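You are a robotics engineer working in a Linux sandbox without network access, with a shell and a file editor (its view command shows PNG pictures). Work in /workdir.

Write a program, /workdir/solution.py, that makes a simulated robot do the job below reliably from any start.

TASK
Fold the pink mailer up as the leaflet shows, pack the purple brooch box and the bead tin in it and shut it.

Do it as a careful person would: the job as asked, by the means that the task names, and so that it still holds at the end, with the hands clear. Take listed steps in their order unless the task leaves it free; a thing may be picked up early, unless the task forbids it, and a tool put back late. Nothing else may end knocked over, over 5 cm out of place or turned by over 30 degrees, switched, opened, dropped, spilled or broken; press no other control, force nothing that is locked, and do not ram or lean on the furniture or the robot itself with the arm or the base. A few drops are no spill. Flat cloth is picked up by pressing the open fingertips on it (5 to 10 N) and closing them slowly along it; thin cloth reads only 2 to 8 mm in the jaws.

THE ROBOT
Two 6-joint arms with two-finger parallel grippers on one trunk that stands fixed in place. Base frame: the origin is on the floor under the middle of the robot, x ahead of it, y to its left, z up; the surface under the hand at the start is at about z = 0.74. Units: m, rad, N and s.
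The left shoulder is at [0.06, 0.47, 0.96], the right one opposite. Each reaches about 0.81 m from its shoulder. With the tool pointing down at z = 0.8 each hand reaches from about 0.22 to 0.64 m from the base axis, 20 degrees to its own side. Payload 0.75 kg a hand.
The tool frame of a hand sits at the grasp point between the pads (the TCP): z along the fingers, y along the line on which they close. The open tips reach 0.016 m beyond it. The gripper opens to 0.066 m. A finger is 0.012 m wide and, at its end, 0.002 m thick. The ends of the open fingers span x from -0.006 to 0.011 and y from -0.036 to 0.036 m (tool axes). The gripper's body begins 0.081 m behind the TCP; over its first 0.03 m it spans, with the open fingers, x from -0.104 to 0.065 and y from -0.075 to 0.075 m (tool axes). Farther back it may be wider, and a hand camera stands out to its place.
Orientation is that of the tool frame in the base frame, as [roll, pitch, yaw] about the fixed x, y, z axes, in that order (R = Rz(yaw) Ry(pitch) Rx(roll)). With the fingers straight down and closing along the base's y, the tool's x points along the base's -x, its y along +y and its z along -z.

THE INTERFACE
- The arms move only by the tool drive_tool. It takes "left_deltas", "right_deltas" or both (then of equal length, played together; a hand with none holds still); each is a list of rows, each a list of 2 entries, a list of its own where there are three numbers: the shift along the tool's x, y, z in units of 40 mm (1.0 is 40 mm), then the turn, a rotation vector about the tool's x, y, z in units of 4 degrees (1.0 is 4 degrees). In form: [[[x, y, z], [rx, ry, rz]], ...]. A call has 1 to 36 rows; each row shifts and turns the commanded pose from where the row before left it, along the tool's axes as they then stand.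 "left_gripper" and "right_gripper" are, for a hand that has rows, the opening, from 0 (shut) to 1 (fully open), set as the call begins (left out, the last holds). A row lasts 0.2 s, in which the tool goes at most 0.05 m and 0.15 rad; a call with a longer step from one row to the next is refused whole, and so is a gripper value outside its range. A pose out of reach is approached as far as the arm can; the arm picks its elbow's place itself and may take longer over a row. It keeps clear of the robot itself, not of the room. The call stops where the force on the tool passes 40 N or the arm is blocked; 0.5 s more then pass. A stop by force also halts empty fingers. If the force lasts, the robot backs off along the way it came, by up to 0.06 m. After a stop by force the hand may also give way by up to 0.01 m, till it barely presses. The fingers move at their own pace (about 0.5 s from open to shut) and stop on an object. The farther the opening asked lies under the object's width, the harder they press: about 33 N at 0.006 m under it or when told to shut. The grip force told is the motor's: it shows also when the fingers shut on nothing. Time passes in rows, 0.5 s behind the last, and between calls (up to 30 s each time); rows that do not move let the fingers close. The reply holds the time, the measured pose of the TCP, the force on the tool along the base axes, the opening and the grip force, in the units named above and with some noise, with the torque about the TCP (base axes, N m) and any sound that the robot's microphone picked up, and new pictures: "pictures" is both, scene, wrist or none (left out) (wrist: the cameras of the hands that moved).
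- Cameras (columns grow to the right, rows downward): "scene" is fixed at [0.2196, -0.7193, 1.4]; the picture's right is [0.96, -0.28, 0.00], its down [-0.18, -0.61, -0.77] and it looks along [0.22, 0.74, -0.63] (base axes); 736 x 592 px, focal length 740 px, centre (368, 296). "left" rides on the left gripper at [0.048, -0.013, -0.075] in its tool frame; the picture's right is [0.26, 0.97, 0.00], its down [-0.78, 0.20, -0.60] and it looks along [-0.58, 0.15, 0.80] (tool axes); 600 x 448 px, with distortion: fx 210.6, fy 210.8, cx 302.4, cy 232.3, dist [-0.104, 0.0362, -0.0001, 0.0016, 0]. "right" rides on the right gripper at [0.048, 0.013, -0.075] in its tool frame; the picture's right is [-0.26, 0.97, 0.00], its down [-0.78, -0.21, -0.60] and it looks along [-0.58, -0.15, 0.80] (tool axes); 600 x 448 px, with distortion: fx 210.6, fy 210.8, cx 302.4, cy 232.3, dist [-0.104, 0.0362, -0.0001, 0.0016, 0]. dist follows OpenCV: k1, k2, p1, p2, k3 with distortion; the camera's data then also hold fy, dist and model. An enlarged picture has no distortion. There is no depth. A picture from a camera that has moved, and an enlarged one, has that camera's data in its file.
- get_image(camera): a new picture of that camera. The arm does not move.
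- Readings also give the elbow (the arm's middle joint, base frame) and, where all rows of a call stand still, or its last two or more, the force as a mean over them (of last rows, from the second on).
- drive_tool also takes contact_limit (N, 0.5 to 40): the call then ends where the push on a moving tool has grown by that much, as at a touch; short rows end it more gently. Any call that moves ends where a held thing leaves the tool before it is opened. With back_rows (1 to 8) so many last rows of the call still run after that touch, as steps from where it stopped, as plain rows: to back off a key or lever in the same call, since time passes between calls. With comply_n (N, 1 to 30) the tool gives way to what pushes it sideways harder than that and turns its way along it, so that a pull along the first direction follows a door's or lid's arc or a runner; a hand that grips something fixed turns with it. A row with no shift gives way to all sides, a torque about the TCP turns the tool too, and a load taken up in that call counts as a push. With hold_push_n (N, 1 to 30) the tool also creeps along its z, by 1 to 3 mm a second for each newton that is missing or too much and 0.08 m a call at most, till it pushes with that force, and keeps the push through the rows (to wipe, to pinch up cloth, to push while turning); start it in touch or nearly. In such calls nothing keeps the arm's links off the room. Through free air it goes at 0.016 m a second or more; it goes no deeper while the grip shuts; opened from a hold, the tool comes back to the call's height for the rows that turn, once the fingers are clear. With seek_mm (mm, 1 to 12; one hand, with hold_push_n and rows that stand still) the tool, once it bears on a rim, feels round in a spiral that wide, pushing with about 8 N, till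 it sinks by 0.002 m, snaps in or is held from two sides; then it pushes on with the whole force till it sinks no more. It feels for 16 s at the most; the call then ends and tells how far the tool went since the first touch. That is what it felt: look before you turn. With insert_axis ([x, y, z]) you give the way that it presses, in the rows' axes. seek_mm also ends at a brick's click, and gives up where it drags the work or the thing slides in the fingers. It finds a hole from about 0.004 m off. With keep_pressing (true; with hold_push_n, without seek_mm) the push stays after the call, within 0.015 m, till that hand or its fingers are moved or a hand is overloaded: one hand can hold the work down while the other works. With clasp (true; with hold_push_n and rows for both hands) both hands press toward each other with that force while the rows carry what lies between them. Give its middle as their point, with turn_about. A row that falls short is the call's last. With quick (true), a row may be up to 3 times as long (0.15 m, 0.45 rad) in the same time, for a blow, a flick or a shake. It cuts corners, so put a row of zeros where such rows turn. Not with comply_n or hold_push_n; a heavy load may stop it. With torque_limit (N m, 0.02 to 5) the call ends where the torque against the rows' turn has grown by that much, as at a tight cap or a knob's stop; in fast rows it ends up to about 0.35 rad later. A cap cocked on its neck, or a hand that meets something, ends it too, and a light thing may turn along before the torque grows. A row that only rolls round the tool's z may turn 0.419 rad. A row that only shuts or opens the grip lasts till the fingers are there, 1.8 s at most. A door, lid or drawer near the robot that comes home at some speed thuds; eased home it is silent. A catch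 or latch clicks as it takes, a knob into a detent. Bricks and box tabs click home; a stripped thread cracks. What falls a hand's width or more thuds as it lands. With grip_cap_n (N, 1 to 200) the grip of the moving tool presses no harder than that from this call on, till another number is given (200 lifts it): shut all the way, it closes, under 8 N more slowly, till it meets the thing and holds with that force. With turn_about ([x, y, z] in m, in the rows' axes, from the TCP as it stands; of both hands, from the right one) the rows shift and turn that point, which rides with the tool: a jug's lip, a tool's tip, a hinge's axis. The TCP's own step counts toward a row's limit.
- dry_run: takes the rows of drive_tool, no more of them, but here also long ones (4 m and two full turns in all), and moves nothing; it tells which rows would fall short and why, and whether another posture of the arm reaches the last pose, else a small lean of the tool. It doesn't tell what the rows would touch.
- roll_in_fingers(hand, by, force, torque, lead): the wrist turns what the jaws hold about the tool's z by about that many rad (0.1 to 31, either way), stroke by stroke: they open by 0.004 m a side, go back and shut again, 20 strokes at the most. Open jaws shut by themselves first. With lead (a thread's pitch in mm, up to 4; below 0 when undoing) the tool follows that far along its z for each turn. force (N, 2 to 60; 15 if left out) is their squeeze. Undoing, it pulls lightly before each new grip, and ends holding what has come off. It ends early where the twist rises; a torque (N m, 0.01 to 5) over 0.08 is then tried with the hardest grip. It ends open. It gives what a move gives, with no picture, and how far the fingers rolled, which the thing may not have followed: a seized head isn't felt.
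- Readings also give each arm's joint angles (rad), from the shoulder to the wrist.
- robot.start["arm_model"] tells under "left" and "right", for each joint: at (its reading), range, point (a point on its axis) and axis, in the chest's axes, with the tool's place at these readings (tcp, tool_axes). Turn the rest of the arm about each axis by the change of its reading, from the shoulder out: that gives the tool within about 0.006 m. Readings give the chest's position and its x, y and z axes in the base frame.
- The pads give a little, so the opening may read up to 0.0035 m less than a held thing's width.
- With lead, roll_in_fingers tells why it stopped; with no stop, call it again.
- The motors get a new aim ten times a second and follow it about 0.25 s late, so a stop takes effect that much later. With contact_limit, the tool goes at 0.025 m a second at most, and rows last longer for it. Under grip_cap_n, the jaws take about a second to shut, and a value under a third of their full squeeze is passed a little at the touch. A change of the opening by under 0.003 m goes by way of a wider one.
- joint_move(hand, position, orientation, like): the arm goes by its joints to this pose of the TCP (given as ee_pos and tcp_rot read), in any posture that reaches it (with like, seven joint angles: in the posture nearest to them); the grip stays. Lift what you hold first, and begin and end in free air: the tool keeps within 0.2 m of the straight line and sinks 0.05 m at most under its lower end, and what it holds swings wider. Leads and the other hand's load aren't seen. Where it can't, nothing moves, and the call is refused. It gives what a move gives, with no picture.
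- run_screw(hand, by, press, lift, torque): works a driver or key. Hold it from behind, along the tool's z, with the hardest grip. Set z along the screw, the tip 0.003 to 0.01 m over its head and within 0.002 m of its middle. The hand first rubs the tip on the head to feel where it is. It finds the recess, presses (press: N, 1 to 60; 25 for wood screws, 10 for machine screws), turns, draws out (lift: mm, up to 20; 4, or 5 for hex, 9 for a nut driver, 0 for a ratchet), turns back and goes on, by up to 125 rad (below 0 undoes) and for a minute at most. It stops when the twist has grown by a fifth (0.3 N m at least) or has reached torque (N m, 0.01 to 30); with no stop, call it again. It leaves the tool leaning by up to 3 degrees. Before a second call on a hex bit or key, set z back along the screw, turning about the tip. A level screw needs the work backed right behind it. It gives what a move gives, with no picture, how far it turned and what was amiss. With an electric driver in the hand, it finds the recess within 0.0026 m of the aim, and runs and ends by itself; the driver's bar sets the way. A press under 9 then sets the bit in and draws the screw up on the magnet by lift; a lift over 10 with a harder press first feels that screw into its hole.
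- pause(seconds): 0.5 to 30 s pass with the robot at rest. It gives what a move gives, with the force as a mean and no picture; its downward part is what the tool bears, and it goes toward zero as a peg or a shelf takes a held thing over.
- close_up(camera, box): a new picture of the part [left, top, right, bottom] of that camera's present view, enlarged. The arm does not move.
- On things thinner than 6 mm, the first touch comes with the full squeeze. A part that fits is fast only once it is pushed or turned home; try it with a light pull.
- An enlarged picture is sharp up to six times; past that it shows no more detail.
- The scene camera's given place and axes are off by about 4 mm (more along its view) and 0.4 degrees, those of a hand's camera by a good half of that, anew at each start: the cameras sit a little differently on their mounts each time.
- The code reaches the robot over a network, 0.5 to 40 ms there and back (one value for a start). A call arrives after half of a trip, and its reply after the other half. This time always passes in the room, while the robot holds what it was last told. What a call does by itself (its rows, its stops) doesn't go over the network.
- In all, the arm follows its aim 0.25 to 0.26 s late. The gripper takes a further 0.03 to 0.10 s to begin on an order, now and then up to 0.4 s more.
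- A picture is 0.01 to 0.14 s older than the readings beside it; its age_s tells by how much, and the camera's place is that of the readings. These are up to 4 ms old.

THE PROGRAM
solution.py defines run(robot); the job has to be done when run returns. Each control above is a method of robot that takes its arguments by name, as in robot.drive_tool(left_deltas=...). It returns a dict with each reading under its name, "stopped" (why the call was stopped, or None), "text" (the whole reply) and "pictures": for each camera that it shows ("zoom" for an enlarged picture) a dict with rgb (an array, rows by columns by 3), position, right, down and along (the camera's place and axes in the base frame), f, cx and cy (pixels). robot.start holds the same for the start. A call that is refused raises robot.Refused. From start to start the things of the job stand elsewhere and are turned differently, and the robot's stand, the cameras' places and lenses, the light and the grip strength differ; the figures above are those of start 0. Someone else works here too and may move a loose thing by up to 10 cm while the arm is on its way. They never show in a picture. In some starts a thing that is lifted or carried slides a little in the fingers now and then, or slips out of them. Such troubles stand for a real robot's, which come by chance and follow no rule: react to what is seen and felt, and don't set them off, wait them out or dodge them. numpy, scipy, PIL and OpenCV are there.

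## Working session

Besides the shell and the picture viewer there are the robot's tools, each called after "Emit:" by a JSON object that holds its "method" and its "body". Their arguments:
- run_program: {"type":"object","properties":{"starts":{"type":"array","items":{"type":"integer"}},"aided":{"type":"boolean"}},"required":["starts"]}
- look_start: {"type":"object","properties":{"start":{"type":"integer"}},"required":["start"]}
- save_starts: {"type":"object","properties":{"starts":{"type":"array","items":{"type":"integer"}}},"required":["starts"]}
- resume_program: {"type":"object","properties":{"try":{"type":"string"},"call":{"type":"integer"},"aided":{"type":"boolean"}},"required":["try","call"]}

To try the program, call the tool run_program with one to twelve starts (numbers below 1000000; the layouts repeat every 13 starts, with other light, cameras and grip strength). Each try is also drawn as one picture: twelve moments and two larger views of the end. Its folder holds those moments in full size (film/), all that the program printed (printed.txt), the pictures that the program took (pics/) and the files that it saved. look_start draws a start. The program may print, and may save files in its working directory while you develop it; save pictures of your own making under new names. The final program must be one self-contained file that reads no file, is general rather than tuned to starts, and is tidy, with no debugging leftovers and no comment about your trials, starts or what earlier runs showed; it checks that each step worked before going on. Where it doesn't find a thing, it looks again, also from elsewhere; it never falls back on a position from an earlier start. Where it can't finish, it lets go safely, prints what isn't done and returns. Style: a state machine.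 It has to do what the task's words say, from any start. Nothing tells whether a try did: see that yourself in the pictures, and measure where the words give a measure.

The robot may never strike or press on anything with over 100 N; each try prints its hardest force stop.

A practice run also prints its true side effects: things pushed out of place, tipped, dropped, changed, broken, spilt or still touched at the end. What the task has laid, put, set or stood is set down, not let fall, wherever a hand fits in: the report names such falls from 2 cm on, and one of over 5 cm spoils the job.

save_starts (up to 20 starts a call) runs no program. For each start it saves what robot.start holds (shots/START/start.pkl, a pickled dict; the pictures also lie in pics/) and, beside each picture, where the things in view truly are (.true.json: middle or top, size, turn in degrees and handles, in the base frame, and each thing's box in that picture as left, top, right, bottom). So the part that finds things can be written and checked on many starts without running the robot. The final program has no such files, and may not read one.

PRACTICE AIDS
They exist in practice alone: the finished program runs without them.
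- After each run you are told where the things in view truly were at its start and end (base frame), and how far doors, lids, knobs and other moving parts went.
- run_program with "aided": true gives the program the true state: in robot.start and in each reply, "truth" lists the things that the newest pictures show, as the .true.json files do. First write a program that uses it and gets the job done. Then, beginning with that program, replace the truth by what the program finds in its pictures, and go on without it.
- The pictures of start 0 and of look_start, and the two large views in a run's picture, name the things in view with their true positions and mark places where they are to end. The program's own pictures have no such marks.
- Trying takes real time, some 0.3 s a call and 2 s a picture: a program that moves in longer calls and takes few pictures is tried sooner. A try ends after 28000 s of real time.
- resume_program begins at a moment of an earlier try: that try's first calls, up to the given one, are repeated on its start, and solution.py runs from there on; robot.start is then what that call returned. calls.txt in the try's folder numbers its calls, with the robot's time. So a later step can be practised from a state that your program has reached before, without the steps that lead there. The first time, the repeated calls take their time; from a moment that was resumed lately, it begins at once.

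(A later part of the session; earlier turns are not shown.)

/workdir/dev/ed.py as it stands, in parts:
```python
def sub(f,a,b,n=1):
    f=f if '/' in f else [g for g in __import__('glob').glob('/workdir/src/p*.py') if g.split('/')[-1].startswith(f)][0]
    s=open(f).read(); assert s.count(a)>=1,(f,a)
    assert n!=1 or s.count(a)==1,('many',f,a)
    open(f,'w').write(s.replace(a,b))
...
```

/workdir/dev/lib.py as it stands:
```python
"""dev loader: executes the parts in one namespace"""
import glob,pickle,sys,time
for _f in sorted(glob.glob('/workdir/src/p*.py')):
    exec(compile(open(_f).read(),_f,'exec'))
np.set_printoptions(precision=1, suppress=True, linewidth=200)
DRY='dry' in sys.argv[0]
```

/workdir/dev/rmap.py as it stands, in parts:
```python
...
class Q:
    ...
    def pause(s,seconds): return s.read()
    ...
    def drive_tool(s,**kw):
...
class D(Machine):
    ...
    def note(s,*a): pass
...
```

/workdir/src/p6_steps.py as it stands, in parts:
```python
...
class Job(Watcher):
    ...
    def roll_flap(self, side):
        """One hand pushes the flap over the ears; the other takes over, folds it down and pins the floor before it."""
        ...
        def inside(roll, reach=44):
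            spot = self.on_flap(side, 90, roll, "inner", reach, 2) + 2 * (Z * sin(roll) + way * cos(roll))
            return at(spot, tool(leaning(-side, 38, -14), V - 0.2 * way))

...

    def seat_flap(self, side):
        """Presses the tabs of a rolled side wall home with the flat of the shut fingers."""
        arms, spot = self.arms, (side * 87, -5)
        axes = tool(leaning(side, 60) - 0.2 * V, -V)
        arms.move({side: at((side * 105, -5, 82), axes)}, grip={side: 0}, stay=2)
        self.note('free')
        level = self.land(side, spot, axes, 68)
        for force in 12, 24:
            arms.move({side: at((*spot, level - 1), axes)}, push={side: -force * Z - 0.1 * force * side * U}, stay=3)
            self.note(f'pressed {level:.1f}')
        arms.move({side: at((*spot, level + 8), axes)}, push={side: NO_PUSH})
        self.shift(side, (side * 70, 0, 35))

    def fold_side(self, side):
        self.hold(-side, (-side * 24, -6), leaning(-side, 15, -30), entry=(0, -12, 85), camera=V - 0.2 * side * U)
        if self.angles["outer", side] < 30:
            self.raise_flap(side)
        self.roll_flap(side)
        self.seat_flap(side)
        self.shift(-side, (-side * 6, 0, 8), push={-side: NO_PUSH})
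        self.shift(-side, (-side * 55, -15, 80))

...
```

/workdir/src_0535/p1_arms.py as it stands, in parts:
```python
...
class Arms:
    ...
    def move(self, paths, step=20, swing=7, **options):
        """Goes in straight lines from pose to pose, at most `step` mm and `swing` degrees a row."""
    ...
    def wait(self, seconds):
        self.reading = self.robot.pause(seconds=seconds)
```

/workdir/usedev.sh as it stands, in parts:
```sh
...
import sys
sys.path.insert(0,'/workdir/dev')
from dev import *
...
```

View /workdir/v/o.jpg

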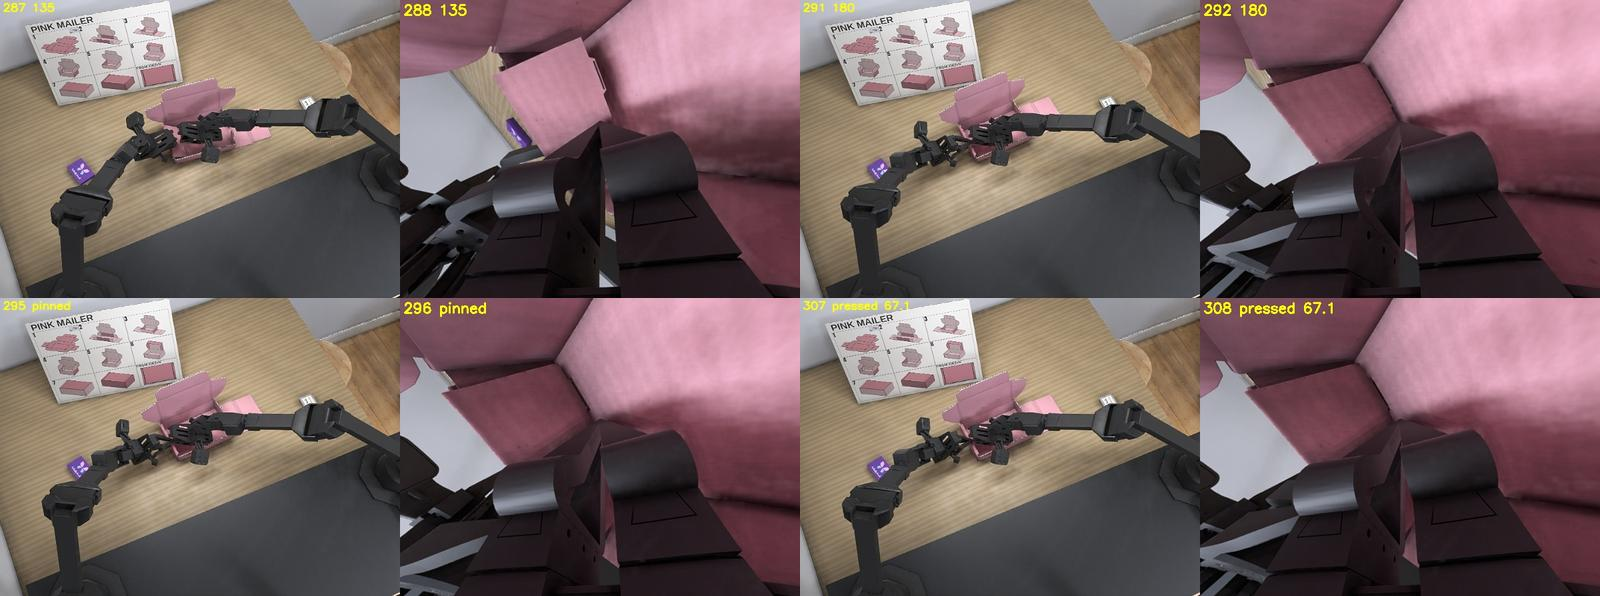

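```bash
cd /workdir && grep -l -i "click" runs/*/log.txt runs/*/printed.txt runs/*/out.txt 2>/dev/null | head -30; for f in $(grep -l -i "click" runs/*/printed.txt | head -12); do echo "== $f"; grep -i -B3 -A3 "click" $f | cut -c1-220 | head -30; done
```

```text
runs/043_start11/printed.txt
runs/050_start11/printed.txt
== runs/043_start11/printed.txt
65.89273152429226
[273 430s] land: M=431,12,-76 bw=84 fw=84 lbe=90 lfe=90 liw=101 llw=4 low=90 lwt=78 rbe=84 rfe=4 |l [-95.  -6.  66.] e[-1.8 -0.7  0.9] w0 |r [125. -77. 222.] e[ 0.7 -3.4  2.2] w66
   [274]>> heard: click, click
[276 431s] press 6: M=431,12,-76 bw=84 fw=84 lbe=90 lfe=90 liw=99 llw=4 low=90 lwt=80 rbe=84 rfe=4 |l [-95.  -6.  66.] e[-1.9 -0.6  0.7] w0 |r [125. -77. 222.] e[ 0.8 -3.5  2.3] w66
[-0.4, -1.7, 11.9]
[279 432s] press 10: M=431,12,-76 bw=84 fw=84 lbe=90 lfe=90 liw=99 llw=4 low=90 lwt=80 rbe=84 rfe=4 |l [-96.  -6.  66.] e[-2.5 -0.6  0.8] w0 |r [125. -77. 222.] e[ 0.8 -3.5  2.4] w66
== runs/050_start11/printed.txt
[352] STOPPED stopped in row 5 (right hand): the held thing left the tool; the commanded pose is now the
[354 574s] pinch 21 0: M=417,8,-88 bw=85 fw=85 lbe=90 lfe=90 liw=98 low=90 lwt=81 rbe=89 rfe=89 riw=75 row=89 rwt=89 |l [-28. -18.   5.] e[-3.9  0.4 -0.2] w0 |r [ 90. -34.  24.] e[ 0.8 -1.3 -2.2] w22
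[356 576s] pinch 10 8: M=417,8,-88 bw=85 fw=85 lbe=90 lfe=90 liw=98 low=90 lwt=81 rbe=90 rfe=90 riw=110 row=90 rwt=70 |l [-28. -18.   5.] e[-3.8  0.3 -0.3] w0 |r [ 95. -34.  25.] e[ 0.  -1.4 -0.7] w10
   [357]>> heard: click, click
[358 578s] pinch 10 -5: M=416,7,-89 bw=85 fw=85 lbe=90 lfe=90 liw=98 low=90 lwt=81 rbe=90 rfe=90 riw=101 row=90 rwt=80 |l [-27. -18.   5.] e[-3.  -0.5 -0.4] w0 |r [ 96. -36.  24.] e[ 1.5 -3.4 -1.6] w9
[360 579s] pinch 10 0: M=416,7,-89 bw=85 fw=85 lbe=90 lfe=90 liw=98 low=90 lwt=81 rbe=90 rfe=90 riw=100 row=90 rwt=79 |l [-27. -18.   5.] e[-3.  -0.5 -0.3] w0 |r [ 94. -31.  29.] e[-1.   1.7  3.3] w26
[367 586s] seated 66.6: M=416,7,-89 bw=85 fw=85 lbe=90 lfe=90 liw=98 low=90 lwt=81 rbe=90 rfe=90 riw=96 row=90 rwt=84 |l [-27. -19.   5.] e[-2.9 -0.6 -0.1] w0 |r [ 95. -13.  67.] e[ 3.3 -1.2  0.9] w0
```

```bash
cd /workdir && cat dev/dev.py; cat dev/pr.py; cat src/p1_arms.py
```

```text
from lib import *
import os,traceback,copy
def short(n): return ''.join(w[0] for w in n.split()[2:])
KEY={'bw':'back','fw':'front','l':'lid','tf':'tuck'}
for s,c in((-1,'l'),(1,'r')):
    for k,n in(('lw','wing'),('be','back ear'),('fe','front ear'),('ow','outer'),('wt','top'),('iw','inner')): KEY[c+k]=(n,s)
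RK={v:k for k,v in KEY.items()}
def out(o):
    with open('out.txt','a') as g: g.write(o.replace('. ',' ').replace('.]',']').replace('   ',' ').replace('  ',' ').replace('[ ','[')+'\n')
import builtins
_print=builtins.print
def _both(*a,**k): _print(*a,**k); out('!! '+' '.join(map(str,a))[:200])
class Count:
    def __init__(s,robot,n): s.r=robot; s.n=n; s.start=robot.start; s.Refused=getattr(robot,'Refused',Exception); s.T={}; s.clock=robot.start.get('clock',0); s.shots=[]; s.keep=False
    def __getattr__(s,k):
        def f(**kw):
            s.n+=1; r=getattr(s.r,k)(**kw)
            if 'clock' in r:
                s.clock=r['clock']; s.keep=s.keep and sys._getframe(2).f_code.co_name=='play' and 'views_from' in [sys._getframe(i).f_code.co_name for i in range(3,7)]
                if not s.keep: s.T={}; s.shots=[]
                with open('log.txt','a') as g: g.write(f"{s.n} {r['clock']:.0f}s "+' | '.join(f"{h[0]} p{(np.array(r[h+'_ee_pos'])*1000-(0,0,740)).round().astype(int)} F{np.array(r[h+'_contact_force']).round().astype(int)} q{np.degrees(np.array(r[h+'_joint angles'])[JOINTS]).round().astype(int)} w{r[h+'_width']*1000:.1f}" for h in('left','right')).replace('  ',' ').replace('  ',' ')+'\n')
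            if r.get('pictures'):
                s.keep='views_from' in [sys._getframe(i).f_code.co_name for i in range(1,4)]
                s.T.update({t['name']:t for t in r.get('truth',[])})
                for c,p in r['pictures'].items(): s.shots.append((kw.get('camera',c),{**p,'rgb':cv2.imencode('.webp',p['rgb'],[cv2.IMWRITE_WEBP_QUALITY,101])[1]}))
            if r.get('stopped'): out(f'[{s.n}] STOPPED '+r['stopped'][:90])
            for l in r['text'].split('\n'):
                if k in('drive_tool','pause') and not any(w in l for w in('stopped in','clock','_ee_pos','tcp_rot','force','torque:','width','joint','elbow','chest','truth','stops so far')) and l.strip(): out(f'   [{s.n}]>> '+l[:160])
            return r
        return f
_play=Arms.play
def play(s,tracks,**kw):
    _play(s,tracks,**kw); f=sys._getframe(1); names=[]
    while f and len(names)<4: names.append(f.f_code.co_name); f=f.f_back
    with open('joints.pkl','ab') as g:
        for side in tracks:
            h=s.hands[side]; pickle.dump(dict(n=s.robot.n,side=side,names=names,want=h.joints,aim=h.invert(h.aim,h.joints),read=h.joints_read(s.reading),drift=h.drift,push=h.push,track=np.array(tracks[side]),stay=kw.get('stay',0),w=s.width(side)),g)
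Arms.play=play
def true_angles(T,frame):
    A={short(n):t['now'] for n,t in T.items() if 'now' in t}
    v=frame[:3,1]; ax={short(k):np.array(t['axis']) for k,t in T.items() if 'axis' in t}
    def via(keys,sg):
        for k in keys:
            if k in ax:
                a=ax[k]*(-1 if k[0]=='r' else 1)*sg
                return np.degrees(np.arctan2(a[2],a@v*sg))
    for k,keys,sg in(('bw',('lbe','rbe'),1),('fw',('lfe','rfe'),-1)):
        if k not in A and via(keys,sg) is not None: A[k]=via(keys,sg)
    if 'l' not in A and 'bw' in A and via(('llw','rlw'),1) is not None: A['l']=wrap(via(('llw','rlw'),1)-A['bw'])
    return A
def tpose(t): return on_table(t['centre'][0]*1000,t['centre'][1]*1000,t['yaw'])
class Dev(Machine):
    notecams=None; D=np.eye(4); stop=None; notes=True
    def head(s,tag): return f'[{s.arms.robot.n} {s.arms.robot.clock:.0f}s] {tag}'
    def note(s,tag,what=None):
        rb=s.arms.robot; o=s.head(tag); n0=rb.n
        if what is None and s.notes:
            ims=[]
            for c in s.notecams or ('scene','right' if s.arms.hands[LEFT].push[2]<-12 else 'left'):
                im=rb.get_image(camera=c)['pictures'][c]['rgb'][...,::-1].copy(); cv2.putText(im,f'{rb.n} {tag}',(5,22),0,0.7,(0,255,255),2); ims.append(cv2.resize(im,(600,448)))
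            cv2.imwrite(f's{n0:03d}.jpg',np.hstack(ims))
            m=rb.T.get('pink mailer')
            if m: o+=f" dM{np.round(coordinates(inverse(s.arms.frame)@s.D@tpose(m)))}"+(f" tilt{m['tilt']}" if m.get('tilt') else '')
            o+=''.join(f' {k}={v:.0f}' for k,v in sorted(true_angles(rb.T,s.arms.frame).items()) if abs(v-s.base.get(KEY[k],0))>3)
        if what is None:
            for side in SIDES:
                p=s.tip(side); w=apply(s.arms.wanted(side),TIP)
                if p[2]<150 or np.linalg.norm(p-w)>3: o+=f' |{NAME[side][0]} {p.round(0)} e{(p-w).round(1)} w{s.arms.width(side):.0f}'
        elif tag.startswith('survey'):
            m=rb.T.get('pink mailer')
            if m: s.D=s.arms.frame@inverse(tpose(m)); o=s.head('survey')+f" minshare {min(eval(tag[7:]))} D{np.subtract(coordinates(s.arms.frame),coordinates(tpose(m)))}"
            o+=' '.join(f' {np.degrees(h.offsets)}{h.shift}' for h in s.arms.hands.values())
        elif tag.startswith('hover'):
            t=rb.T.get('purple brooch box' if 'brooch' in tag else 'bead tin'); o+=f' {np.round(coordinates(what))}'
            if t: x,y,a=np.subtract(coordinates(inverse(s.D)@what),coordinates(tpose(t))); o+=f' err{np.array([x,y,wrap(a+90,180)])}'
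            pickle.dump(dict(shots=rb.shots,T=rb.T,cams=(s.scene,*s.cameras.values()),D=s.D),open(f'hover{rb.n:03d}.pkl','wb'))
        out('  '+o)
    def fitted(s,frame,angles,shares):
        rb=s.arms.robot; A=true_angles(rb.T,frame); m=rb.T.get('pink mailer')
        pickle.dump(dict(shots=rb.shots,T=rb.T,A=A,cams=(s.scene,*s.cameras.values()),D=s.D,frame=s.arms.frame,angles=s.angles,fit=(frame,angles)),open(f'look{rb.n:03d}.pkl','wb'))
        o=s.head('look')+f' {np.round(coordinates(frame))} q'+'/'.join(f'{100*q:.0f}' for q in shares)
        if m: o+=f" err{np.array(coordinates(inverse(frame)@s.D@tpose(m)))}"+(f" tilt{m['tilt']}" if m.get('tilt') else '')
        for n,v in angles.items():
            k=RK[n]; wrong=k in A and abs(A[k]-v)>5
            if wrong or abs(v-s.base.get(n,0))>4: o+=f' {k}={v:.0f}'+(f'({A[k]:.0f}!)' if wrong else '')
        s.base=dict(angles); out('  '+o)
    def entered(s,step):
        a=s.arms; rb=a.robot
        if step[0] is State.LOOK and s.left is not None:
            s.left-=1
        if step[0] is not State.LOOK:
            keep=a.reading,s.views; s.n=rb.n; a.robot=a.reading=None; w=s.whole_scene=copy.copy(s.whole_scene); w.votes=w.shade=w.rosiness=None; s.views=[]
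            pickle.dump(({k:v for k,v in s.__dict__.items() if k not in('stop','left')},step),open(f'st{s.n:03d}.pkl','wb')); a.robot=rb; a.reading,s.views=keep
            out(s.head(' '.join([step[0].name,*map(str,step[1:])]))+time.strftime(' @%M:%S'))
            if time.time()>END or s.tries[step]>=3 or s.stop and s.stop(step) or s.left is not None and s.left<=0: raise KeyboardInterrupt
def go(robot,path=None,stop=None,steps=None,cls=Dev,first=None,minutes=30):
    global END; END=time.time()+60*minutes
    builtins.print=_both
    if isinstance(path,list):
        cands=path; path=None
        for c in cands:
            run,n=c.split(':'); d=f'/workdir/runs/{run}'
            t=[float(l.split()[1]) for l in open(d+'/calls.txt') if l.split()[0]==n][0]
            if abs(t-robot.start['clock'])<0.15: path=f'{d}/st{int(n):03d}.pkl'
        assert path or robot.start['clock']==0
    if path:
        j=cls.__new__(cls); j.__dict__,step=pickle.load(open(path,'rb')); j.arms.robot=Count(robot,j.n); j.arms.reading=robot.start; step=first or step; j.arms.__dict__.setdefault('aligned',True)
    else: j=cls(Count(robot,0)); step=(State.SURVEY,); j.base={}
    j.stop=stop; j.left=steps
    try: j.run(step); out(j.head('DONE'))
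    except KeyboardInterrupt: out('halted')
    except Trouble as t: print('GIVE UP',t); j.release()
    except Exception: out(traceback.format_exc())
from dev import *
import re
def load(run):
    J=[]
    with open(f'/workdir/runs/{run}/joints.pkl','rb') as g:
        while True:
            try: J.append(pickle.load(g))
            except EOFError: break
    sts=sorted(glob.glob(f'/workdir/runs/{run}/st[0-9]*.pkl'))
    return J,{int(re.findall(r'st(\d+)\.pkl',f)[0]):f for f in sts}
if __name__=='__main__':
  run=sys.argv[1]; lo,hi=int(sys.argv[2]),int(sys.argv[3]); toward=np.array(eval(sys.argv[4])) if len(sys.argv)>4 else None
  J,sts=load(run)
  for j in J:
    if lo<=j['n']<=hi:
        d=pickle.load(open(sts[max(k for k in sts if k<j['n'])],'rb'))[0]; a=d['arms']; h=a.hands[j['side']]
        W=inverse(a.frame)@h.pose(j['want']); R=inverse(a.frame)@h.pose(j['read'])
        tip=TIP if toward is None or j['w']<30 else finger(W[:3,:3],toward,j['w'])
        print(j['n'],NAME[j['side']][0],'/'.join(j['names'][1:3]),apply(R,tip),'e',apply(R,tip)-apply(W,tip),'rot',rotation_vector(R[:3,:3]@W[:3,:3].T),'push',a.frame[:3,:3].T@j['push'])
# ---------------------------------------------------------------- arms

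JOINTS = [0, 1, 3, 4, 5, 6]
JOINT_STIFFNESS = np.array([70, 280, 250, 78, 45, 12.0])    # N m / rad
FRICTION = np.array([0.11, 0.1, 0.29, 0.14, 0.19, 0.15])    # degrees by which a joint trails its aim
LOAD_FRICTION = np.array([0, 0.14, 0.03, 0.26, 0, 0])       # the same for each 100 mm of lever of the hand's weight
SAG = np.array([0, 0.22, 0.17, 0.5, 0.38, 0])               # degrees for each 100 mm of that lever
USUAL_JOINTS = np.radians([40, 25, 90, 20, 60, 0])
OPEN = 66.0
TIP = np.array([2.0, 0.0, 16.0])                            # between the fingertips, tool frame
HULL = np.vstack([block((-4, -35, -15), (8, 35, 16)), block((-18, -52, -55), (20, 52, -20)),
                  block((-20, -72, -105), (20, 72, -70)), block((25, -25, -112), (65, 25, -78)),
                  block((-115, -24, -148), (-25, 24, -98), 24), block((-25, -25, -215), (25, 25, -105), 25)])


def tool(back, camera):
    """Tool axes for a hand whose wrist lies toward `back` and whose camera is toward `camera`."""
    z = -unit(back)
    x = unit(camera - z * (z @ camera))
    return np.c_[x, np.cross(z, x), z]


def finger(axes, toward, opening=OPEN):
    """The tip of the finger that stands toward a direction, in the tool frame."""
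    return TIP + np.sign(axes[:, 1] @ toward) * opening / 2 * V


def at(point, axes, tip=TIP):
    return place(np.subtract(point, axes @ tip), axes)


class Hand:
    """One arm: its kinematics, its calibration and the aim that its motors have."""

    def __init__(self, side, start):
        self.name = NAME[side]
        model = start["arm_model"][self.name]
        chest = np.array(start["chest position"])
        self.zero = np.array(model["at"])[JOINTS]
        self.limits = np.array(model["range"])[JOINTS]
        self.points = 1000 * (np.array(model["point"])[JOINTS] + chest)
        self.axes = np.array([unit(model["axis"][j]) for j in JOINTS])
        u, _, vt = np.linalg.svd(np.array(model["tool_axes"]).T)
        self.home = place(1000 * (model["tcp"] + chest), u @ vt)
        self.offsets = np.zeros(6)
        self.shift = np.zeros(3)
        self.mount = np.zeros(6)
        self.restart(start)

    def restart(self, reading):
        """At the start and after a stop, the motors aim so that the arm rests where it is."""
        self.joints = self.joints_read(reading)
        self.drift, self.bend, self.push = np.zeros(6), np.zeros(6), np.zeros(3)
        self.aim_at(self.joints, self.push)

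    def chain(self, joints):
        """The tool's pose and the Jacobian at these joint angles."""
        axes, origin, points, directions = np.eye(3), np.zeros(3), [], []
        for point, axis, angle in zip(self.points, self.axes, np.degrees(joints - self.zero)):
            points.append(axes @ point + origin)
            directions.append(axes @ axis)
            swing = turn(axis, angle)
            origin, axes = origin + axes @ (point - swing @ point), axes @ swing
        pose = place(origin, axes) @ self.home
        return pose, np.c_[np.cross(directions, pose[:3, 3] - np.array(points)), directions].T

    def invert(self, pose, joints):
        scale = np.array([1e-3, 1e-3, 1e-3, 1, 1, 1])
        for _ in range(40):
            now, jacobian = self.chain(joints)
            swing = np.radians(rotation_vector(pose[:3, :3] @ now[:3, :3].T))
            error, jacobian = scale * np.r_[pose[:3, 3] - now[:3, 3], swing], scale[:, None] * jacobian
            if np.abs(error).max() < 1e-5:
                return joints
            step = np.linalg.solve(jacobian.T @ jacobian + 1e-6 * np.eye(6), jacobian.T @ error)
            joints = joints + step * min(1, 0.4 / np.abs(step).max())
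        raise Trouble(f"the {self.name} hand cannot reach its place")

    def pose_read(self, reading):
        axes = Rotation.from_euler("xyz", reading[self.name + "_tcp_rot"]).as_matrix()
        return place(1000 * np.array(reading[self.name + "_ee_pos"]), axes)

    def joints_read(self, reading):
        return self.invert(self.pose_read(reading), np.array(reading[self.name + "_joint angles"])[JOINTS])

    def pose(self, joints):
        """Where the tool truly is when the joints read so."""
        return place(self.shift) @ self.chain(joints + self.offsets)[0]

    def solve(self, pose, near):
        joints = self.invert(place(-self.shift) @ pose, near + self.offsets) - self.offsets
        if np.any(joints < self.limits[:, 0]) or np.any(joints > self.limits[:, 1]):
            raise Trouble(f"the {self.name} arm cannot take the joint angles {np.degrees(joints).round()}")
        return joints

    def posture(self, pose):
        """The joints for a pose, with the wrist bent its usual way."""
        joints = self.invert(pose, USUAL_JOINTS)
        if joints[4] < 0:
            joints = joints * (1, 1, 1, 1, -1, 1) + (0, 0, 0, np.pi, 0, np.pi)
        return self.solve(pose, wrap(joints, 2 * np.pi))

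    def between(self, start, end):
        """Joint angles on the straight way between two postures, a row apart."""
        count = 1
        while True:
            track = np.linspace(start, end, count + 1)
            poses = [self.pose(joints) for joints in track]
            size = max(np.max(np.divide(gap(a, b), (35, 7))) for a, b in zip(poses, poses[1:]))
            if size <= 1:
                return list(track[1:])
            count = int(count * size) + 1

    def routes(self, pose, detours):
        """Joint tracks to a pose: the straight one first, then ones that step aside at either end or both."""
        start, end = self.joints, self.posture(pose)
        yield [start] + self.between(start, end)
        for detour in detours:
            for ends in (start,), (end,), (start, end):
                try:
                    stops = [start] + [self.solve(place(detour) @ self.pose(joints), joints) for joints in ends] + [end]
                except Trouble:
                    continue
                yield [start] + [joints for leg in zip(stops, stops[1:]) for joints in self.between(*leg)]

    def room(self, joints, obstacles):
        """The hand's distance from the obstacles, the table and the robot's stand."""
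        x, y, z = apply(self.pose(joints), HULL).T
        stand = np.hypot(np.maximum(x - 174, 0), np.maximum(z - TABLE - 95, 0))
        return min(obstacles.query(np.c_[x, y, z], distance_upper_bound=40)[0].min(), z.min() - TABLE, stand.min())

    def freedom(self, joints):
        """The degrees to the nearest joint limit or to a straight wrist."""
        return np.degrees(min(np.abs(joints[:, None] - self.limits).min(), abs(joints[4])))

    def aim_at(self, joints, force):
        """The pose to command for these joints: ahead of them by sag, friction and the wanted push."""
        pose, jacobian = self.chain(joints)
        bend = jacobian.T @ np.r_[force, np.cross(pose[:3, :3] @ TIP, force)] / 1000 / JOINT_STIFFNESS
        self.drift = np.clip(self.drift + np.degrees(joints + bend - self.joints - self.bend) / 0.15, -1, 1)
        self.joints, self.bend = joints, bend
        levers = (jacobian[2] + np.cross(jacobian[3:].T, -120 * pose[:3, 2])[:, 2]) / 100
        ahead = SAG * levers + (FRICTION + LOAD_FRICTION * np.abs(levers)) * self.drift
        self.aim = self.chain(joints + bend + np.radians(ahead))[0]
        return self.aim


def divide(legs, step, swing):
    """Cuts legs, a pair of poses a hand, into equally many pieces and gives the pose after each."""
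    count = max(1, int(np.ceil(np.max(np.array([gap(*leg) for leg in legs.values()]) / (step, swing)) - 0.01)))
    return {side: [blend(*leg, k / count) for k in range(1, count + 1)] for side, leg in legs.items()}


def row(start, end):
    step = inverse(start) @ end
    return [(step[:3, 3] / 40).tolist(), (rotation_vector(step[:3, :3]) / 4).tolist()]


class Arms:
    """Moves both hands. Poses and pushes are given in `frame`, in dicts by side."""

    def __init__(self, robot):
        self.robot = robot
        self.reading = robot.start
        self.hands = {side: Hand(side, robot.start) for side in SIDES}
        self.frame = np.eye(4)
        self.aligned = False

    def wanted(self, side):
        hand = self.hands[side]
        return inverse(self.frame) @ hand.pose(hand.joints)

    def reached(self, side):
        hand = self.hands[side]
        return inverse(self.frame) @ hand.pose(hand.joints_read(self.reading))

    def width(self, side):
        return 1000 * self.reading[NAME[side] + "_width"]

    def move(self, paths, step=20, swing=7, **options):
        """Goes in straight lines from pose to pose, at most `step` mm and `swing` degrees a row."""
        paths = {side: path if isinstance(path, list) else [path] for side, path in paths.items()}
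        tracks = {side: [self.hands[side].joints] for side in paths}
        for index in range(max(map(len, paths.values()))):
            legs = {side: (self.hands[side].pose(tracks[side][-1]), self.frame @ path[min(index, len(path) - 1)])
                    for side, path in paths.items()}
            for side, poses in divide(legs, step, swing).items():
                for pose in poses:
                    tracks[side].append(self.hands[side].solve(pose, tracks[side][-1]))
        self.play({side: track[1:] for side, track in tracks.items()}, **options)

    def travel(self, poses, obstacles, **options):
        """Goes by the joints through free air, making a detour where obstacles are near the way."""
        tracks = {}
        for side, pose in poses.items():
            hand, other = self.hands[side], self.hands[-side]
            others = [other.pose(other.joints)] if -side not in poses else [self.frame @ poses[-side]]
            tree = cKDTree(np.vstack([obstacles] + [apply(pose, HULL) for pose in others]))
            tracks[side], best = None, -np.inf
            for track in hand.routes(self.frame @ pose, [self.frame[:3, :3] @ way * size for size in (50, 110)
                                                         for way in (Z, (side, -0.3, 0.5), (side / 2, -1, 0.3))]):
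                room = np.array([hand.room(joints, tree) for joints in track])
                tips = np.array([apply(hand.pose(joints), TIP) for joints in track])
                needed = [room[end] + 0.15 * np.linalg.norm(tips - tips[end], axis=1) for end in (0, -1)]
                spare = np.min(room - np.minimum(np.min(needed, 0), 25))
                if spare > best + 2:
                    tracks[side], best = track[1:], spare
                if spare > -2:
                    break
        self.play(tracks, **options)

    def play(self, tracks, push=None, grip=None, stay=0, **options):
        """Sends joint tracks; a push lasts till another is given."""
        aims = {side: [self.hands[side].aim] for side in tracks}
        length = max(map(len, tracks.values())) + stay
        before = {side: self.hands[side].push for side in tracks}
        for side, force in (push or {}).items():
            self.hands[side].push = self.frame[:3, :3] @ force
        for index in range(length):
            share, legs = min(1, (index + 1) / min(3, length)), {}
            for side, track in tracks.items():
                hand = self.hands[side]
                force = before[side] + share * (hand.push - before[side])
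                legs[side] = aims[side][-1], hand.aim_at(track[min(index, len(track) - 1)], force)
            for side, poses in divide(legs, 48, 8.3).items():
                aims[side] += poses
        rows = {side: [row(*leg) for leg in zip(poses, poses[1:])] for side, poses in aims.items()}
        options.update({NAME[side] + "_gripper": opening / OPEN for side, opening in (grip or {}).items()})
        for first in range(0, max(map(len, rows.values())), 36):
            deltas = {NAME[side] + "_deltas": rows[side][first:first + 36] for side in rows}
            try:
                self.reading = self.robot.drive_tool(**deltas, **options)
                stopped = self.reading["stopped"] or "out of reach" in self.reading["text"] and "a pose is out of reach"
            except self.robot.Refused as refusal:
                stopped = str(refusal)
            if stopped:
                for side in rows:
                    self.hands[side].restart(self.reading)
                self.aligned = False
                raise (Slip if "left the tool" in stopped else Trouble)(stopped)

    def align(self):
        """Rows are steps from the commanded pose, which no reading tells: this sets it to a known one."""
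        if self.aligned:
            return
        self.aligned = True
        for hand in self.hands.values():
            hand.restart(self.reading)
            try:
                self.reading = self.robot.joint_move(
                    hand=hand.name, position=(hand.aim[:3, 3] / 1000).tolist(),
                    orientation=Rotation.from_matrix(hand.aim[:3, :3]).as_euler("xyz").tolist(),
                    like=list(self.reading[hand.name + "_joint angles"]))
            except self.robot.Refused as refusal:
                print(f"The {hand.name} arm keeps its aim: {refusal}")

    def wait(self, seconds):
        self.reading = self.robot.pause(seconds=seconds)
```

```bash
cd /workdir && awk '$1>=286 && $1<=316' runs/067_start1/log.txt; cd dev; python pr.py 067_start1 280 312 "(0,0,1)"; sed -n 1,200p ../src/p0_head.py
```

```text
286 476s l p[439 88 62] F[-4 3 3] q[ 37 36 98 58 28 -10] w32.9 | r p[432 43 48] F[-6 -8 5] q[ 50 49 74 32 23 -140] w0.0
289 478s l p[442 97 69] F[1 2 2] q[ 29 40 105 103 46 -55] w33.7 | r p[437 50 42] F[ -9 -12 6] q[ 51 51 72 30 23 -138] w0.0
290 480s l p[444 100 68] F[2 5 0] q[ 29 40 105 103 46 -55] w33.7 | r p[446 69 25] F[ -8 -16 6] q[ 51 57 64 27 24 -133] w0.0
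293 481s l p[440 97 68] F[ 3 4 -1] q[ 29 40 106 104 46 -55] w33.7 | r p[443 70 17] F[ -7 -14 9] q[ 52 58 63 27 23 -133] w0.0
294 482s l p[440 96 68] F[-3 2 1] q[ 29 40 106 103 46 -55] w33.0 | r p[442 69 16] F[ 0 -2 18] q[ 51 58 63 27 24 -133] w0.0
297 484s l p[447 117 82] F[ 9 -4 -9] q[ 27 37 107 101 47 -54] w33.0 | r p[442 69 16] F[-1 -3 19] q[ 51 58 63 27 24 -133] w0.0
298 485s l p[445 112 90] F[ 1 1 -7] q[ 27 36 107 100 46 -52] w0.0 | r p[442 69 16] F[ 1 -1 18] q[ 51 58 63 27 24 -133] w0.0
301 486s l p[443 92 87] F[-5 4 4] q[ 30 38 105 102 45 -52] w0.0 | r p[442 69 16] F[ 0 -1 19] q[ 51 58 63 27 24 -133] w0.0
302 487s l p[444 92 78] F[-8 7 10] q[ 30 39 105 103 45 -54] w0.0 | r p[442 69 16] F[ 2 -1 19] q[ 51 58 63 27 25 -133] w0.0
303 489s l p[444 92 77] F[-1 1 18] q[ 30 39 105 103 44 -53] w0.0 | r p[442 69 16] F[ 1 0 19] q[ 51 58 63 27 25 -133] w0.0
306 490s l p[444 92 77] F[-5 5 34] q[ 30 39 105 103 43 -53] w0.0 | r p[442 69 16] F[ 3 1 18] q[ 51 58 63 27 25 -133] w0.0
309 492s l p[445 94 87] F[ 3 -3 -7] q[ 30 38 105 102 45 -52] w0.0 | r p[442 69 16] F[ 1 -2 21] q[ 51 58 63 27 25 -133] w0.0
310 493s l p[451 162 119] F[ 9 -4 -7] q[ 20 30 111 93 50 -49] w0.0 | r p[442 69 16] F[ 0 -2 20] q[ 51 58 63 27 25 -133] w0.0
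311 494s l p[450 161 120] F[ 8 -5 -8] q[ 20 30 111 92 50 -49] w0.0 | r p[438 64 23] F[12 13 -7] q[ 51 56 67 29 23 -136] w0.0
312 496s l p[450 162 120] F[ 8 -4 -7] q[ 20 30 112 92 50 -49] w0.0 | r p[418 15 105] F[ 8 10 -7] q[ 50 38 85 31 23 -139] w0.0
313 500s l p[463 187 203] F[ 1 0 -6] q[ 25 23 85 26 66 -77] w65.4 | r p[ 424 -199 200] F[ 9 5 -3] q[ 28 13 100 24 54 -69] w65.8
316 504s l p[337 147 213] F[ 6 -9 -1] q[ 58 2 114 -28 43 55] w65.4 | r p[ 307 -129 218] F[ 5 10 -1] q[ 66 4 111 -35 50 72] w65.8
280 l work/roll_flap [-77.1  -3.2  79.4] e [2.8 1.8 5.5] rot [ 0.  -0.8  0.9] push [ 2.  0. -2.]
280 r work/roll_flap [28.  -6.3  2.4] e [ 4.  -0.3 -0.7] rot [-0.4 -0.6 -0.1] push [ -2.  -0. -16.]
281 l work/roll_flap [-73.   -5.6  59.5] e [ 0.1 -0.6 -3. ] rot [-0.2  0.2  0.6] push [ 1.  0. -5.]
281 r work/roll_flap [28.  -6.3  2.3] e [ 4.  -0.3 -0.8] rot [-0.4 -0.6 -0.1] push [ -1.  -0. -16.]
284 r shift/roll_flap [24.2 -3.6 45.2] e [0.2 2.4 2.1] rot [0.4 0.3 0. ] push [0. 0. 0.]
285 r roll_flap/fold_side [-49.2   0.5  66.9] e [-1.3 -1.5  2. ] rot [0.  0.4 0.3] push [0. 0. 0.]
286 r work/roll_flap [-57.4  -1.   34.3] e [ 0.7 -3.  -1. ] rot [-0.2 -0.2  0.5] push [-1. -0. -3.]
286 l work/roll_flap [-71.2  -8.5  56.4] e [ 2.2 -3.5 -6. ] rot [-0.4  0.5  0. ] push [ 1.  0. -5.]
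289 l roll_flap/fold_side [-79.8  -8.7  72.5] e [ 3.5 -3.7 -2.3] rot [-0.1  0.1 -0.5] push [4. 0. 0.]
289 r roll_flap/fold_side [-65.2   2.7  28.4] e [1.4 0.7 1.3] rot [0.2 0.1 0.1] push [-3. -0. -2.]
290 r work/roll_flap [-83.9  10.3  11.1] e [4.1 8.3 1.7] rot [ 0.6  0.1 -0.5] push [-5. -0. -1.]
290 l work/roll_flap [-82.7  -7.2  71.7] e [ 0.6 -2.2 -3.2] rot [-0.3 -0.  -0. ] push [5. 0. 0.]
293 r work/roll_flap [-85.1   7.5   3. ] e [2.9 5.5 0.6] rot [ 0.4 -0.2 -0.3] push [-5. -0. -5.]
293 l work/roll_flap [-79.2 -10.9  71.2] e [ 4.1 -5.9 -3.6] rot [-0.5 -0.2 -0.5] push [5. 0. 0.]
294 r work/roll_flap [-84.    6.2   2.5] e [4.  4.2 0.1] rot [-0.4 -0.3 -0.3] push [ -2.  -0. -16.]
294 l work/roll_flap [-79.  -11.3  70.5] e [ 4.5 -6.3 -4.1] rot [-0.5 -0.  -0.5] push [2. 0. 0.]
297 l roll_flap/fold_side [-100.2   -5.9   84.6] e [ 1.3 -0.9 -2. ] rot [-0.6 -0.1  0.1] push [0. 0. 0.]
298 l seat_flap/fold_side [-103.6   -7.1   78.6] e [ 1.4 -2.1 -3.4] rot [-0.5  0.1  0.1] push [0. 0. 0.]
301 l land/seat_flap [-83.6  -7.   75.6] e [ 3.4 -2.   0.6] rot [-0.1 -0.1  0. ] push [0. 0. 0.]
302 l land/seat_flap [-83.7  -6.9  67.1] e [ 3.3 -1.9  0.1] rot [-0.1 -0.1  0.2] push [ 0.  0. -3.]
303 l seat_flap/fold_side [-83.6  -6.8  65.9] e [ 3.4 -1.8 -0.2] rot [-0.3  0.4  0.5] push [  1.2   0.  -12. ]
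306 l seat_flap/fold_side [-83.   -6.6  65.5] e [ 4.  -1.6 -0.7] rot [-0.5  0.9  1. ] push [  2.4   0.  -24. ]
309 l seat_flap/fold_side [-85.3  -5.2  75.3] e [ 1.7 -0.2  0.2] rot [-0.1 -0.1  0.4] push [0. 0. 0.]
310 l shift/seat_flap [-153.6   -5.7  107.6] e [ 3.4 -0.7 -2.5] rot [-0.2  0.1  0.1] push [0. 0. 0.]
311 r shift/fold_side [-79.    2.8   9.4] e [ 3.   0.8 -1. ] rot [ 0.1 -0.1  0.2] push [0. 0. 0.]
312 r shift/fold_side [-28. -13.  91.] e [-1.   0.   0.6] rot [ 0.1  0.2 -0. ] push [0. 0. 0.]
"""Fold the pink mailer, pack the brooch box and the bead tin in it, and shut it.

Lengths are in mm and angles in degrees, joint angles apart. Work on the mailer is planned in its
own frame: the origin is on the table under the middle of its floor, u runs to the robot's right,
v toward the lid and z up.
"""
from collections import Counter
from enum import Enum

import cv2
import numpy as np
from scipy.ndimage import gaussian_filter1d
from scipy.spatial import cKDTree
from scipy.spatial.transform import Rotation

U, V, Z = np.eye(3)
LEFT, RIGHT = -1, 1
SIDES = (LEFT, RIGHT)
NAME = {LEFT: "left", RIGHT: "right"}
TABLE = 740.0


class Trouble(Exception):
    """A step cannot be carried out."""


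class Slip(Trouble):
    """What the jaws held has left them."""


# ---------------------------------------------------------------- geometry

def sin(degrees):
    return np.sin(np.radians(degrees))


def cos(degrees):
    return np.cos(np.radians(degrees))


def unit(vector):
    return np.asarray(vector, float) / np.linalg.norm(vector)


def wrap(degrees, period=360):
    return (degrees + period / 2) % period - period / 2


def turn(axis, degrees):
    x, y, z = axis
    cross = np.array([[0, -z, y], [z, 0, -x], [-y, x, 0]])
    return np.eye(3) + sin(degrees) * cross + (1 - cos(degrees)) * cross @ cross


def place(point=(0, 0, 0), axes=np.eye(3)):
    pose = np.eye(4)
    pose[:3, :3], pose[:3, 3] = axes, point
    return pose


def about(point, axis, degrees):
    axes = turn(axis, degrees)
    return place(point - axes @ point, axes)


def nudge(change):
    """The pose for a shift and a rotation vector."""
    return place(change[:3], Rotation.from_rotvec(change[3:], degrees=True).as_matrix())


def apply(pose, points):
    return np.asarray(points, float) @ pose[:3, :3].T + pose[:3, 3]


def inverse(pose):
    return place(-pose[:3, :3].T @ pose[:3, 3], pose[:3, :3].T)


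def rotation_vector(axes):
    return Rotation.from_matrix(axes).as_rotvec(degrees=True)


def gap(a, b):
    """The distance and the angle between two poses."""
    angle = np.arccos(np.clip((np.sum(a[:3, :3] * b[:3, :3]) - 1) / 2, -1, 1))
    return np.linalg.norm(a[:3, 3] - b[:3, 3]), np.degrees(angle)


def blend(a, b, share):
    swing = nudge(np.r_[0, 0, 0, share * rotation_vector(a[:3, :3].T @ b[:3, :3])])
    return place(a[:3, 3] + share * (b[:3, 3] - a[:3, 3]), a[:3, :3] @ swing[:3, :3])


def on_table(x, y, yaw):
    return place((x, y, TABLE), turn(Z, yaw))


def coordinates(frame):
    return frame[0, 3], frame[1, 3], np.degrees(np.arctan2(frame[1, 0], frame[0, 0]))


def block(low, high, spacing=16):
    """Points that fill a box."""
    ranges = [np.linspace(a, b, int(np.ceil((b - a) / spacing)) + 1) for a, b in zip(low, high)]
    return np.stack(np.meshgrid(*ranges), -1).reshape(-1, len(low))
```

```bash
cd /workdir && cut -c1-250 runs/043_start11/printed.txt | tail -32; cut -c1-250 runs/050_start11/printed.txt | tail -40
```

```text
65.89273152429226
[273 430s] land: M=431,12,-76 bw=84 fw=84 lbe=90 lfe=90 liw=101 llw=4 low=90 lwt=78 rbe=84 rfe=4 |l [-95.  -6.  66.] e[-1.8 -0.7  0.9] w0 |r [125. -77. 222.] e[ 0.7 -3.4  2.2] w66
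   [274]>> heard: click, click
[276 431s] press 6: M=431,12,-76 bw=84 fw=84 lbe=90 lfe=90 liw=99 llw=4 low=90 lwt=80 rbe=84 rfe=4 |l [-95.  -6.  66.] e[-1.9 -0.6  0.7] w0 |r [125. -77. 222.] e[ 0.8 -3.5  2.3] w66
[-0.4, -1.7, 11.9]
[279 432s] press 10: M=431,12,-76 bw=84 fw=84 lbe=90 lfe=90 liw=99 llw=4 low=90 lwt=80 rbe=84 rfe=4 |l [-96.  -6.  66.] e[-2.5 -0.6  0.8] w0 |r [125. -77. 222.] e[ 0.8 -3.5  2.4] w66
[-1.7, 1.3, 15.5]
[282 434s] press 14: M=431,12,-76 bw=84 fw=84 lbe=90 lfe=90 liw=99 llw=4 low=90 lwt=80 rbe=84 rfe=4 |l [-96.  -5.  66.] e[-2.6 -0.4  0.7] w0 |r [125. -77. 223.] e[ 0.7 -3.6  2.5] w66
[4.0, -3.9, 21.1]
[285 435s] press 18: M=431,12,-76 tilt1 bw=84 fw=84 lbe=90 lfe=90 liw=97 llw=4 low=90 lwt=82 rbe=84 rfe=4 |l [-97.  -6.  66.] e[-3.6 -0.5  0.6] w0 |r [125. -77. 223.] e[ 0.7 -3.6  2.6] w66
[-1.2, 0.9, 22.4]
per_force: 25.4
left_joint angles: [0.86, 0.555, 0.0, 1.627, -0.194, 0.78, 2.815]
left_elbow: [0.1953, 0.3111, 1.1853]
right_ee_pos: [0.3809, -0.1335, 0.9757]
right_tcp_rot: [-2.779, -0.381, 0.117]
right_contact_force: [3.9, 3.3, -1.2]
right_torque: [0.01, 0.09, -0.03]
right_width: 0.0661
right_gripper_force: 0.0
right_joint angles: [0.782, 0.086, 0.0, 1.841, 0.101, 0.7, -2.608]
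right_elbow: [0.123, -0.4109, 1.2539]
left joints allow a turn about the tool's z of: [5.76, -0.175]
chest position: [-0.0003, -0.0, 0.9601]
chest axes: [[1.0, 0.0, 0.0003], [0.0, 1.0, 0.0001], [-0.0003, -0.0001, 1.0]]
[291 445s] look: M=429,19,-75 bw=84 fw=84 lbe=90 lfe=90 liw=97 llw=4 low=90 lwt=82 rbe=84 rfe=4
SAVED a call 291
[397 642s] look: M=384,3,-93 fw=85 lfe=90 liw=98 llw=49 low=90 lwt=81 rfe=90 riw=96 rlw=46 row=90 rwt=83
[408 663s] pinched: M=384,3,-93 bw=84 fw=85 l=-4 lbe=90 llw=159 lwt=81 rbe=90 rfe=90 riw=96 row=90 rwt=83 |l [-54.  71. 135.] e[ 0.3 -0.2 -1.2] w17 |r [ 25. -10.   4.] e[ 3.4  2.  -0.1] w0
[418 681s] look: M=383,2,-93 fw=85 lfe=90 liw=98 llw=91 low=90 lwt=81 rfe=90 riw=96 rlw=46 row=90 rwt=83
[429 703s] pinched: M=383,2,-93 bw=84 fw=85 lbe=90 lfe=90 liw=98 low=90 lwt=81 rbe=90 rlw=163 rwt=83 |l [-25. -11.   4.] e[-2.7  0.8 -0.3] w0 |r [ 52.  69. 135.] e[-1.5 -2.3 -0.8] w15
[439 721s] look: M=383,3,-93 fw=85 lfe=90 liw=98 llw=91 low=90 lwt=81 rfe=90 riw=96 rlw=91 row=90 rwt=83
[457 758s] look: M=384,3,-92 fw=85 lfe=90 liw=98 llw=91 low=90 lwt=81 rfe=90 riw=96 rlw=91 row=90 rwt=83 tf=50
SAVED c call 457
purple brooch box [0.075, 0.054, 0.018] -103.0
[462 769s] picked: M=384,3,-92 bw=84 fw=85 lbe=90 lfe=90 low=90 rbe=90 rfe=90 riw=96 rlw=91 row=90 rwt=83 tf=50 |l [-333.    5.    6.] e[ 1.  -2.8  0. ] w52
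[469 785s] set: M=384,2,-92 bw=84 fw=85 lbe=90 lfe=90 liw=98 llw=91 low=90 lwt=81 rfe=90 riw=96 row=90 rwt=83 |l [-32.  -9.   8.] e[-2.9  1.5 -0.1] w52 |r [127. -80. 221.] e[ 3.3 -1.6  1. ] w66
[475 790s] look: M=384,3,-93 fw=85 lfe=90 liw=98 llw=91 low=90 lwt=81 rfe=90 riw=96 rlw=91 row=90 rwt=83 tf=50
bead tin [0.062, 0.046, 0.017] 0.0
[479 796s] picked: M=384,3,-93 bw=84 fw=85 lbe=90 lfe=90 liw=98 llw=91 low=90 lwt=81 rlw=91 rwt=83 tf=50 |r [424.  28.   5.] e[-2.4 -1.4 -1.1] w44
[485 806s] set: M=384,3,-93 bw=84 fw=85 lfe=90 liw=98 low=90 lwt=81 rbe=90 rfe=90 riw=96 rlw=91 row=90 rwt=83 |r [34. -8.  9.] e[1.  2.1 0.7] w44
[491 810s] look: M=384,3,-93 fw=85 lfe=90 liw=98 llw=91 low=90 lwt=81 rfe=90 riw=96 rlw=91 row=90 rwt=83 tf=50
SAVED d call 491
[500 833s] (np.float64(84.93923396580611), 72, 4): M=384,3,-93 bw=91 fw=85 l=10 lbe=90 lfe=90 liw=98 llw=91 low=90 lwt=81 rlw=91 rwt=83 tf=59 |l [-95. -23.  65.] e[ 0.1 -0.8 -0.3] w0
[502 834s] (np.float64(68.93923396580611), 90, 4): M=384,3,-93 bw=91 fw=85 l=14 lbe=90 lfe=90 liw=98 llw=91 low=90 lwt=81 rlw=91 rwt=83 tf=56 |l [-96. -23.  65.] e[-0.3 -0.8 -0.3] w0 |r [ 27.  48. 191.] e[ 6.6 25.7 27.3] w64
[504 836s] (52, 100, 4): M=384,3,-93 bw=91 fw=85 l=14 lbe=90 lfe=90 liw=98 llw=91 low=90 lwt=81 rlw=91 rwt=83 tf=56 |l [-96. -23.  65.] e[-0.6 -0.8 -0.6] w0 |r [ 28.  47. 191.] e[ 7.7 46.1 59.8] w64
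[505] STOPPED stopped in row 2 (right hand): the force on the tool passed its limit at 40 N (the reading
Traceback (most recent call last):
  File "solution.py", line 22, in run
    j.shut_lid(); j.aside(*SIDES); j.look(); j.save('e')
    ~~~~~~~~~~^^
  File "/workdir/src/p6_steps.py", line 329, in shut_lid
    self.work(side, on_tuck(*stage), 2.5 * normal - Z, step=8)
    ~~~~~~~~~^^^^^^^^^^^^^^^^^^^^^^^^^^^^^^^^^^^^^^^^^^^^^^^^^
  File "/workdir/src/p5_moves.py", line 62, in work
    return arms.move({side: path, -side: held}, push={side: push, -side: brace}, **options)
           ~~~~~~~~~^^^^^^^^^^^^^^^^^^^^^^^^^^^^^^^^^^^^^^^^^^^^^^^^^^^^^^^^^^^^^^^^^^^^^^^
  File "/workdir/src/p1_arms.py", line 183, in move
    self.play({side: track[1:] for side, track in tracks.items()}, **options)
    ~~~~~~~~~^^^^^^^^^^^^^^^^^^^^^^^^^^^^^^^^^^^^^^^^^^^^^^^^^^^^^^^^^^^^^^^^
  File "/workdir/src/p1_arms.py", line 226, in play
    raise (Slip if "left the tool" in self.reading["stopped"] else Trouble)(self.reading["stopped"])
lib.Trouble: stopped in row 2 (right hand): the force on the tool passed its limit at 40 N (the readings are from after the stop); the commanded pose is now the measured one
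```

```bash
cd /workdir && cat dev/ed.py usedev.sh && python - <<'E'
import sys; sys.path.insert(0,'/workdir/dev')
from ed import *
sub('p6','''        for force in 12, 24:
            arms.move({side: at((*spot, level - 1), axes)}, push={side: -force * Z - 0.1 * force * side * U}, stay=3)
            self.note(f'pressed {level:.1f}')
''','''        for _ in range(5):
            for force in 10, 24:
                arms.move({side: at((*spot, level - 1), axes)}, push={side: -force * Z}, stay=3)
            self.note(f'pressed {level:.1f}')
            arms.wait(3)
            self.note('waited')
            if arms.clicks > clicks:
                break
''')
sub('p6','''    def seat_flap(self, side):''','''    def seat_flap(self, side, clicks):''')
sub('p6','''        self.roll_flap(side)
        self.seat_flap(side)
''','''        clicks = self.arms.clicks
        self.roll_flap(side)
        self.seat_flap(side, clicks)
''')
sub('p6','"inner", reach, 2) + 2 *','"inner", reach, -5) + 2 *')
sub('p1','''        self.aligned = False

    def wanted''','''        self.aligned = False
        self.clicks = 0

    def note_down(self, reading):
        self.reading = reading
        self.clicks += reading["text"].count("click")

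    def wanted''')
sub('p1','self.reading = self.robot.drive_tool(**deltas, **options)','self.note_down(self.robot.drive_tool(**deltas, **options))')
sub('p1','self.reading = self.robot.pause(seconds=seconds)','self.note_down(self.robot.pause(seconds=seconds))')
E
sed -i "s/j.arms.__dict__.setdefault('aligned',True)/j.arms.__dict__.setdefault('aligned',True); j.arms.__dict__.setdefault('clicks',0)/" dev/dev.py
cat > dev/e1.py <<'E'
from dev import *
class E1(Dev):
    notecams=('right',)
E
cd dev && python rmap.py sideL,sideR '410,425,440' '-25,0,25' '-80,-90,-100' 2>&1 | tail -30
```

```text
def sub(f,a,b,n=1):
    f=f if '/' in f else [g for g in __import__('glob').glob('/workdir/src/p*.py') if g.split('/')[-1].startswith(f)][0]
    s=open(f).read(); assert s.count(a)>=1,(f,a)
    assert n!=1 or s.count(a)==1,('many',f,a)
    open(f,'w').write(s.replace(a,b))
def between(f,a,b,new):
    f=f if '/' in f else [g for g in __import__('glob').glob('/workdir/src/p*.py') if g.split('/')[-1].startswith(f)][0]
    s=open(f).read(); i=s.index(a); j=s.index(b,i+1) if b else len(s); open(f,'w').write(s[:i]+new+s[j:])
#!/bin/bash
# usage: usedev.sh 'args to go'
cat > /workdir/solution.py <<F
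import sys
sys.path.insert(0,'/workdir/dev')
from dev import *
def run(robot):
    $2
    go(robot,$1)
F
sideL 440 25 -80: lim=6R1@206 pitch=14L@197 hands=5@204
sideL 440 25 -90: lim=6R1@206 hands=5@204
sideL 440 25 -100: lim=5R1@206 hands=5@204
sideR 410 -25 -80: lim=10L1@206 hands=5@204
sideR 410 -25 -90: lim=10L1@206 hands=5@204
sideR 410 -25 -100: lim=10L1@206 pitch=11R@197 hands=5@204
sideR 410 0 -80: hands=5@204
sideR 410 0 -90: hands=5@204
sideR 410 0 -100: pitch=10R@197 hands=5@204
sideR 410 25 -80: hands=5@204
sideR 410 25 -90: hands=5@204
sideR 410 25 -100: lim=6L5@201 pitch=9R@197 hands=5@204
sideR 425 -25 -80: lim=8L1@206 hands=5@204
sideR 425 -25 -90: lim=8L1@206 hands=5@204
sideR 425 -25 -100: lim=8L1@206 pitch=13R@197 hands=5@204
sideR 425 0 -80: hands=5@204
sideR 425 0 -90: hands=5@204
sideR 425 0 -100: pitch=11R@197 hands=5@204
sideR 425 25 -80: hands=5@204
sideR 425 25 -90: hands=5@204
sideR 425 25 -100: lim=8L5@201 pitch=11R@197 hands=5@204
sideR 440 -25 -80: lim=5L1@206 hands=5@204
sideR 440 -25 -90: lim=6L1@206 hands=5@204
sideR 440 -25 -100: lim=6L1@206 pitch=14R@197 hands=5@204
sideR 440 0 -80: lim=10L1@206 hands=5@204
sideR 440 0 -90: lim=11L1@206 hands=5@204
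sideR 440 0 -100: lim=11L1@206 pitch=13R@197 hands=5@204
sideR 440 25 -80: hands=5@204
sideR 440 25 -90: hands=5@204
sideR 440 25 -100: lim=8L5@200 pitch=12R@197 hands=5@204
```

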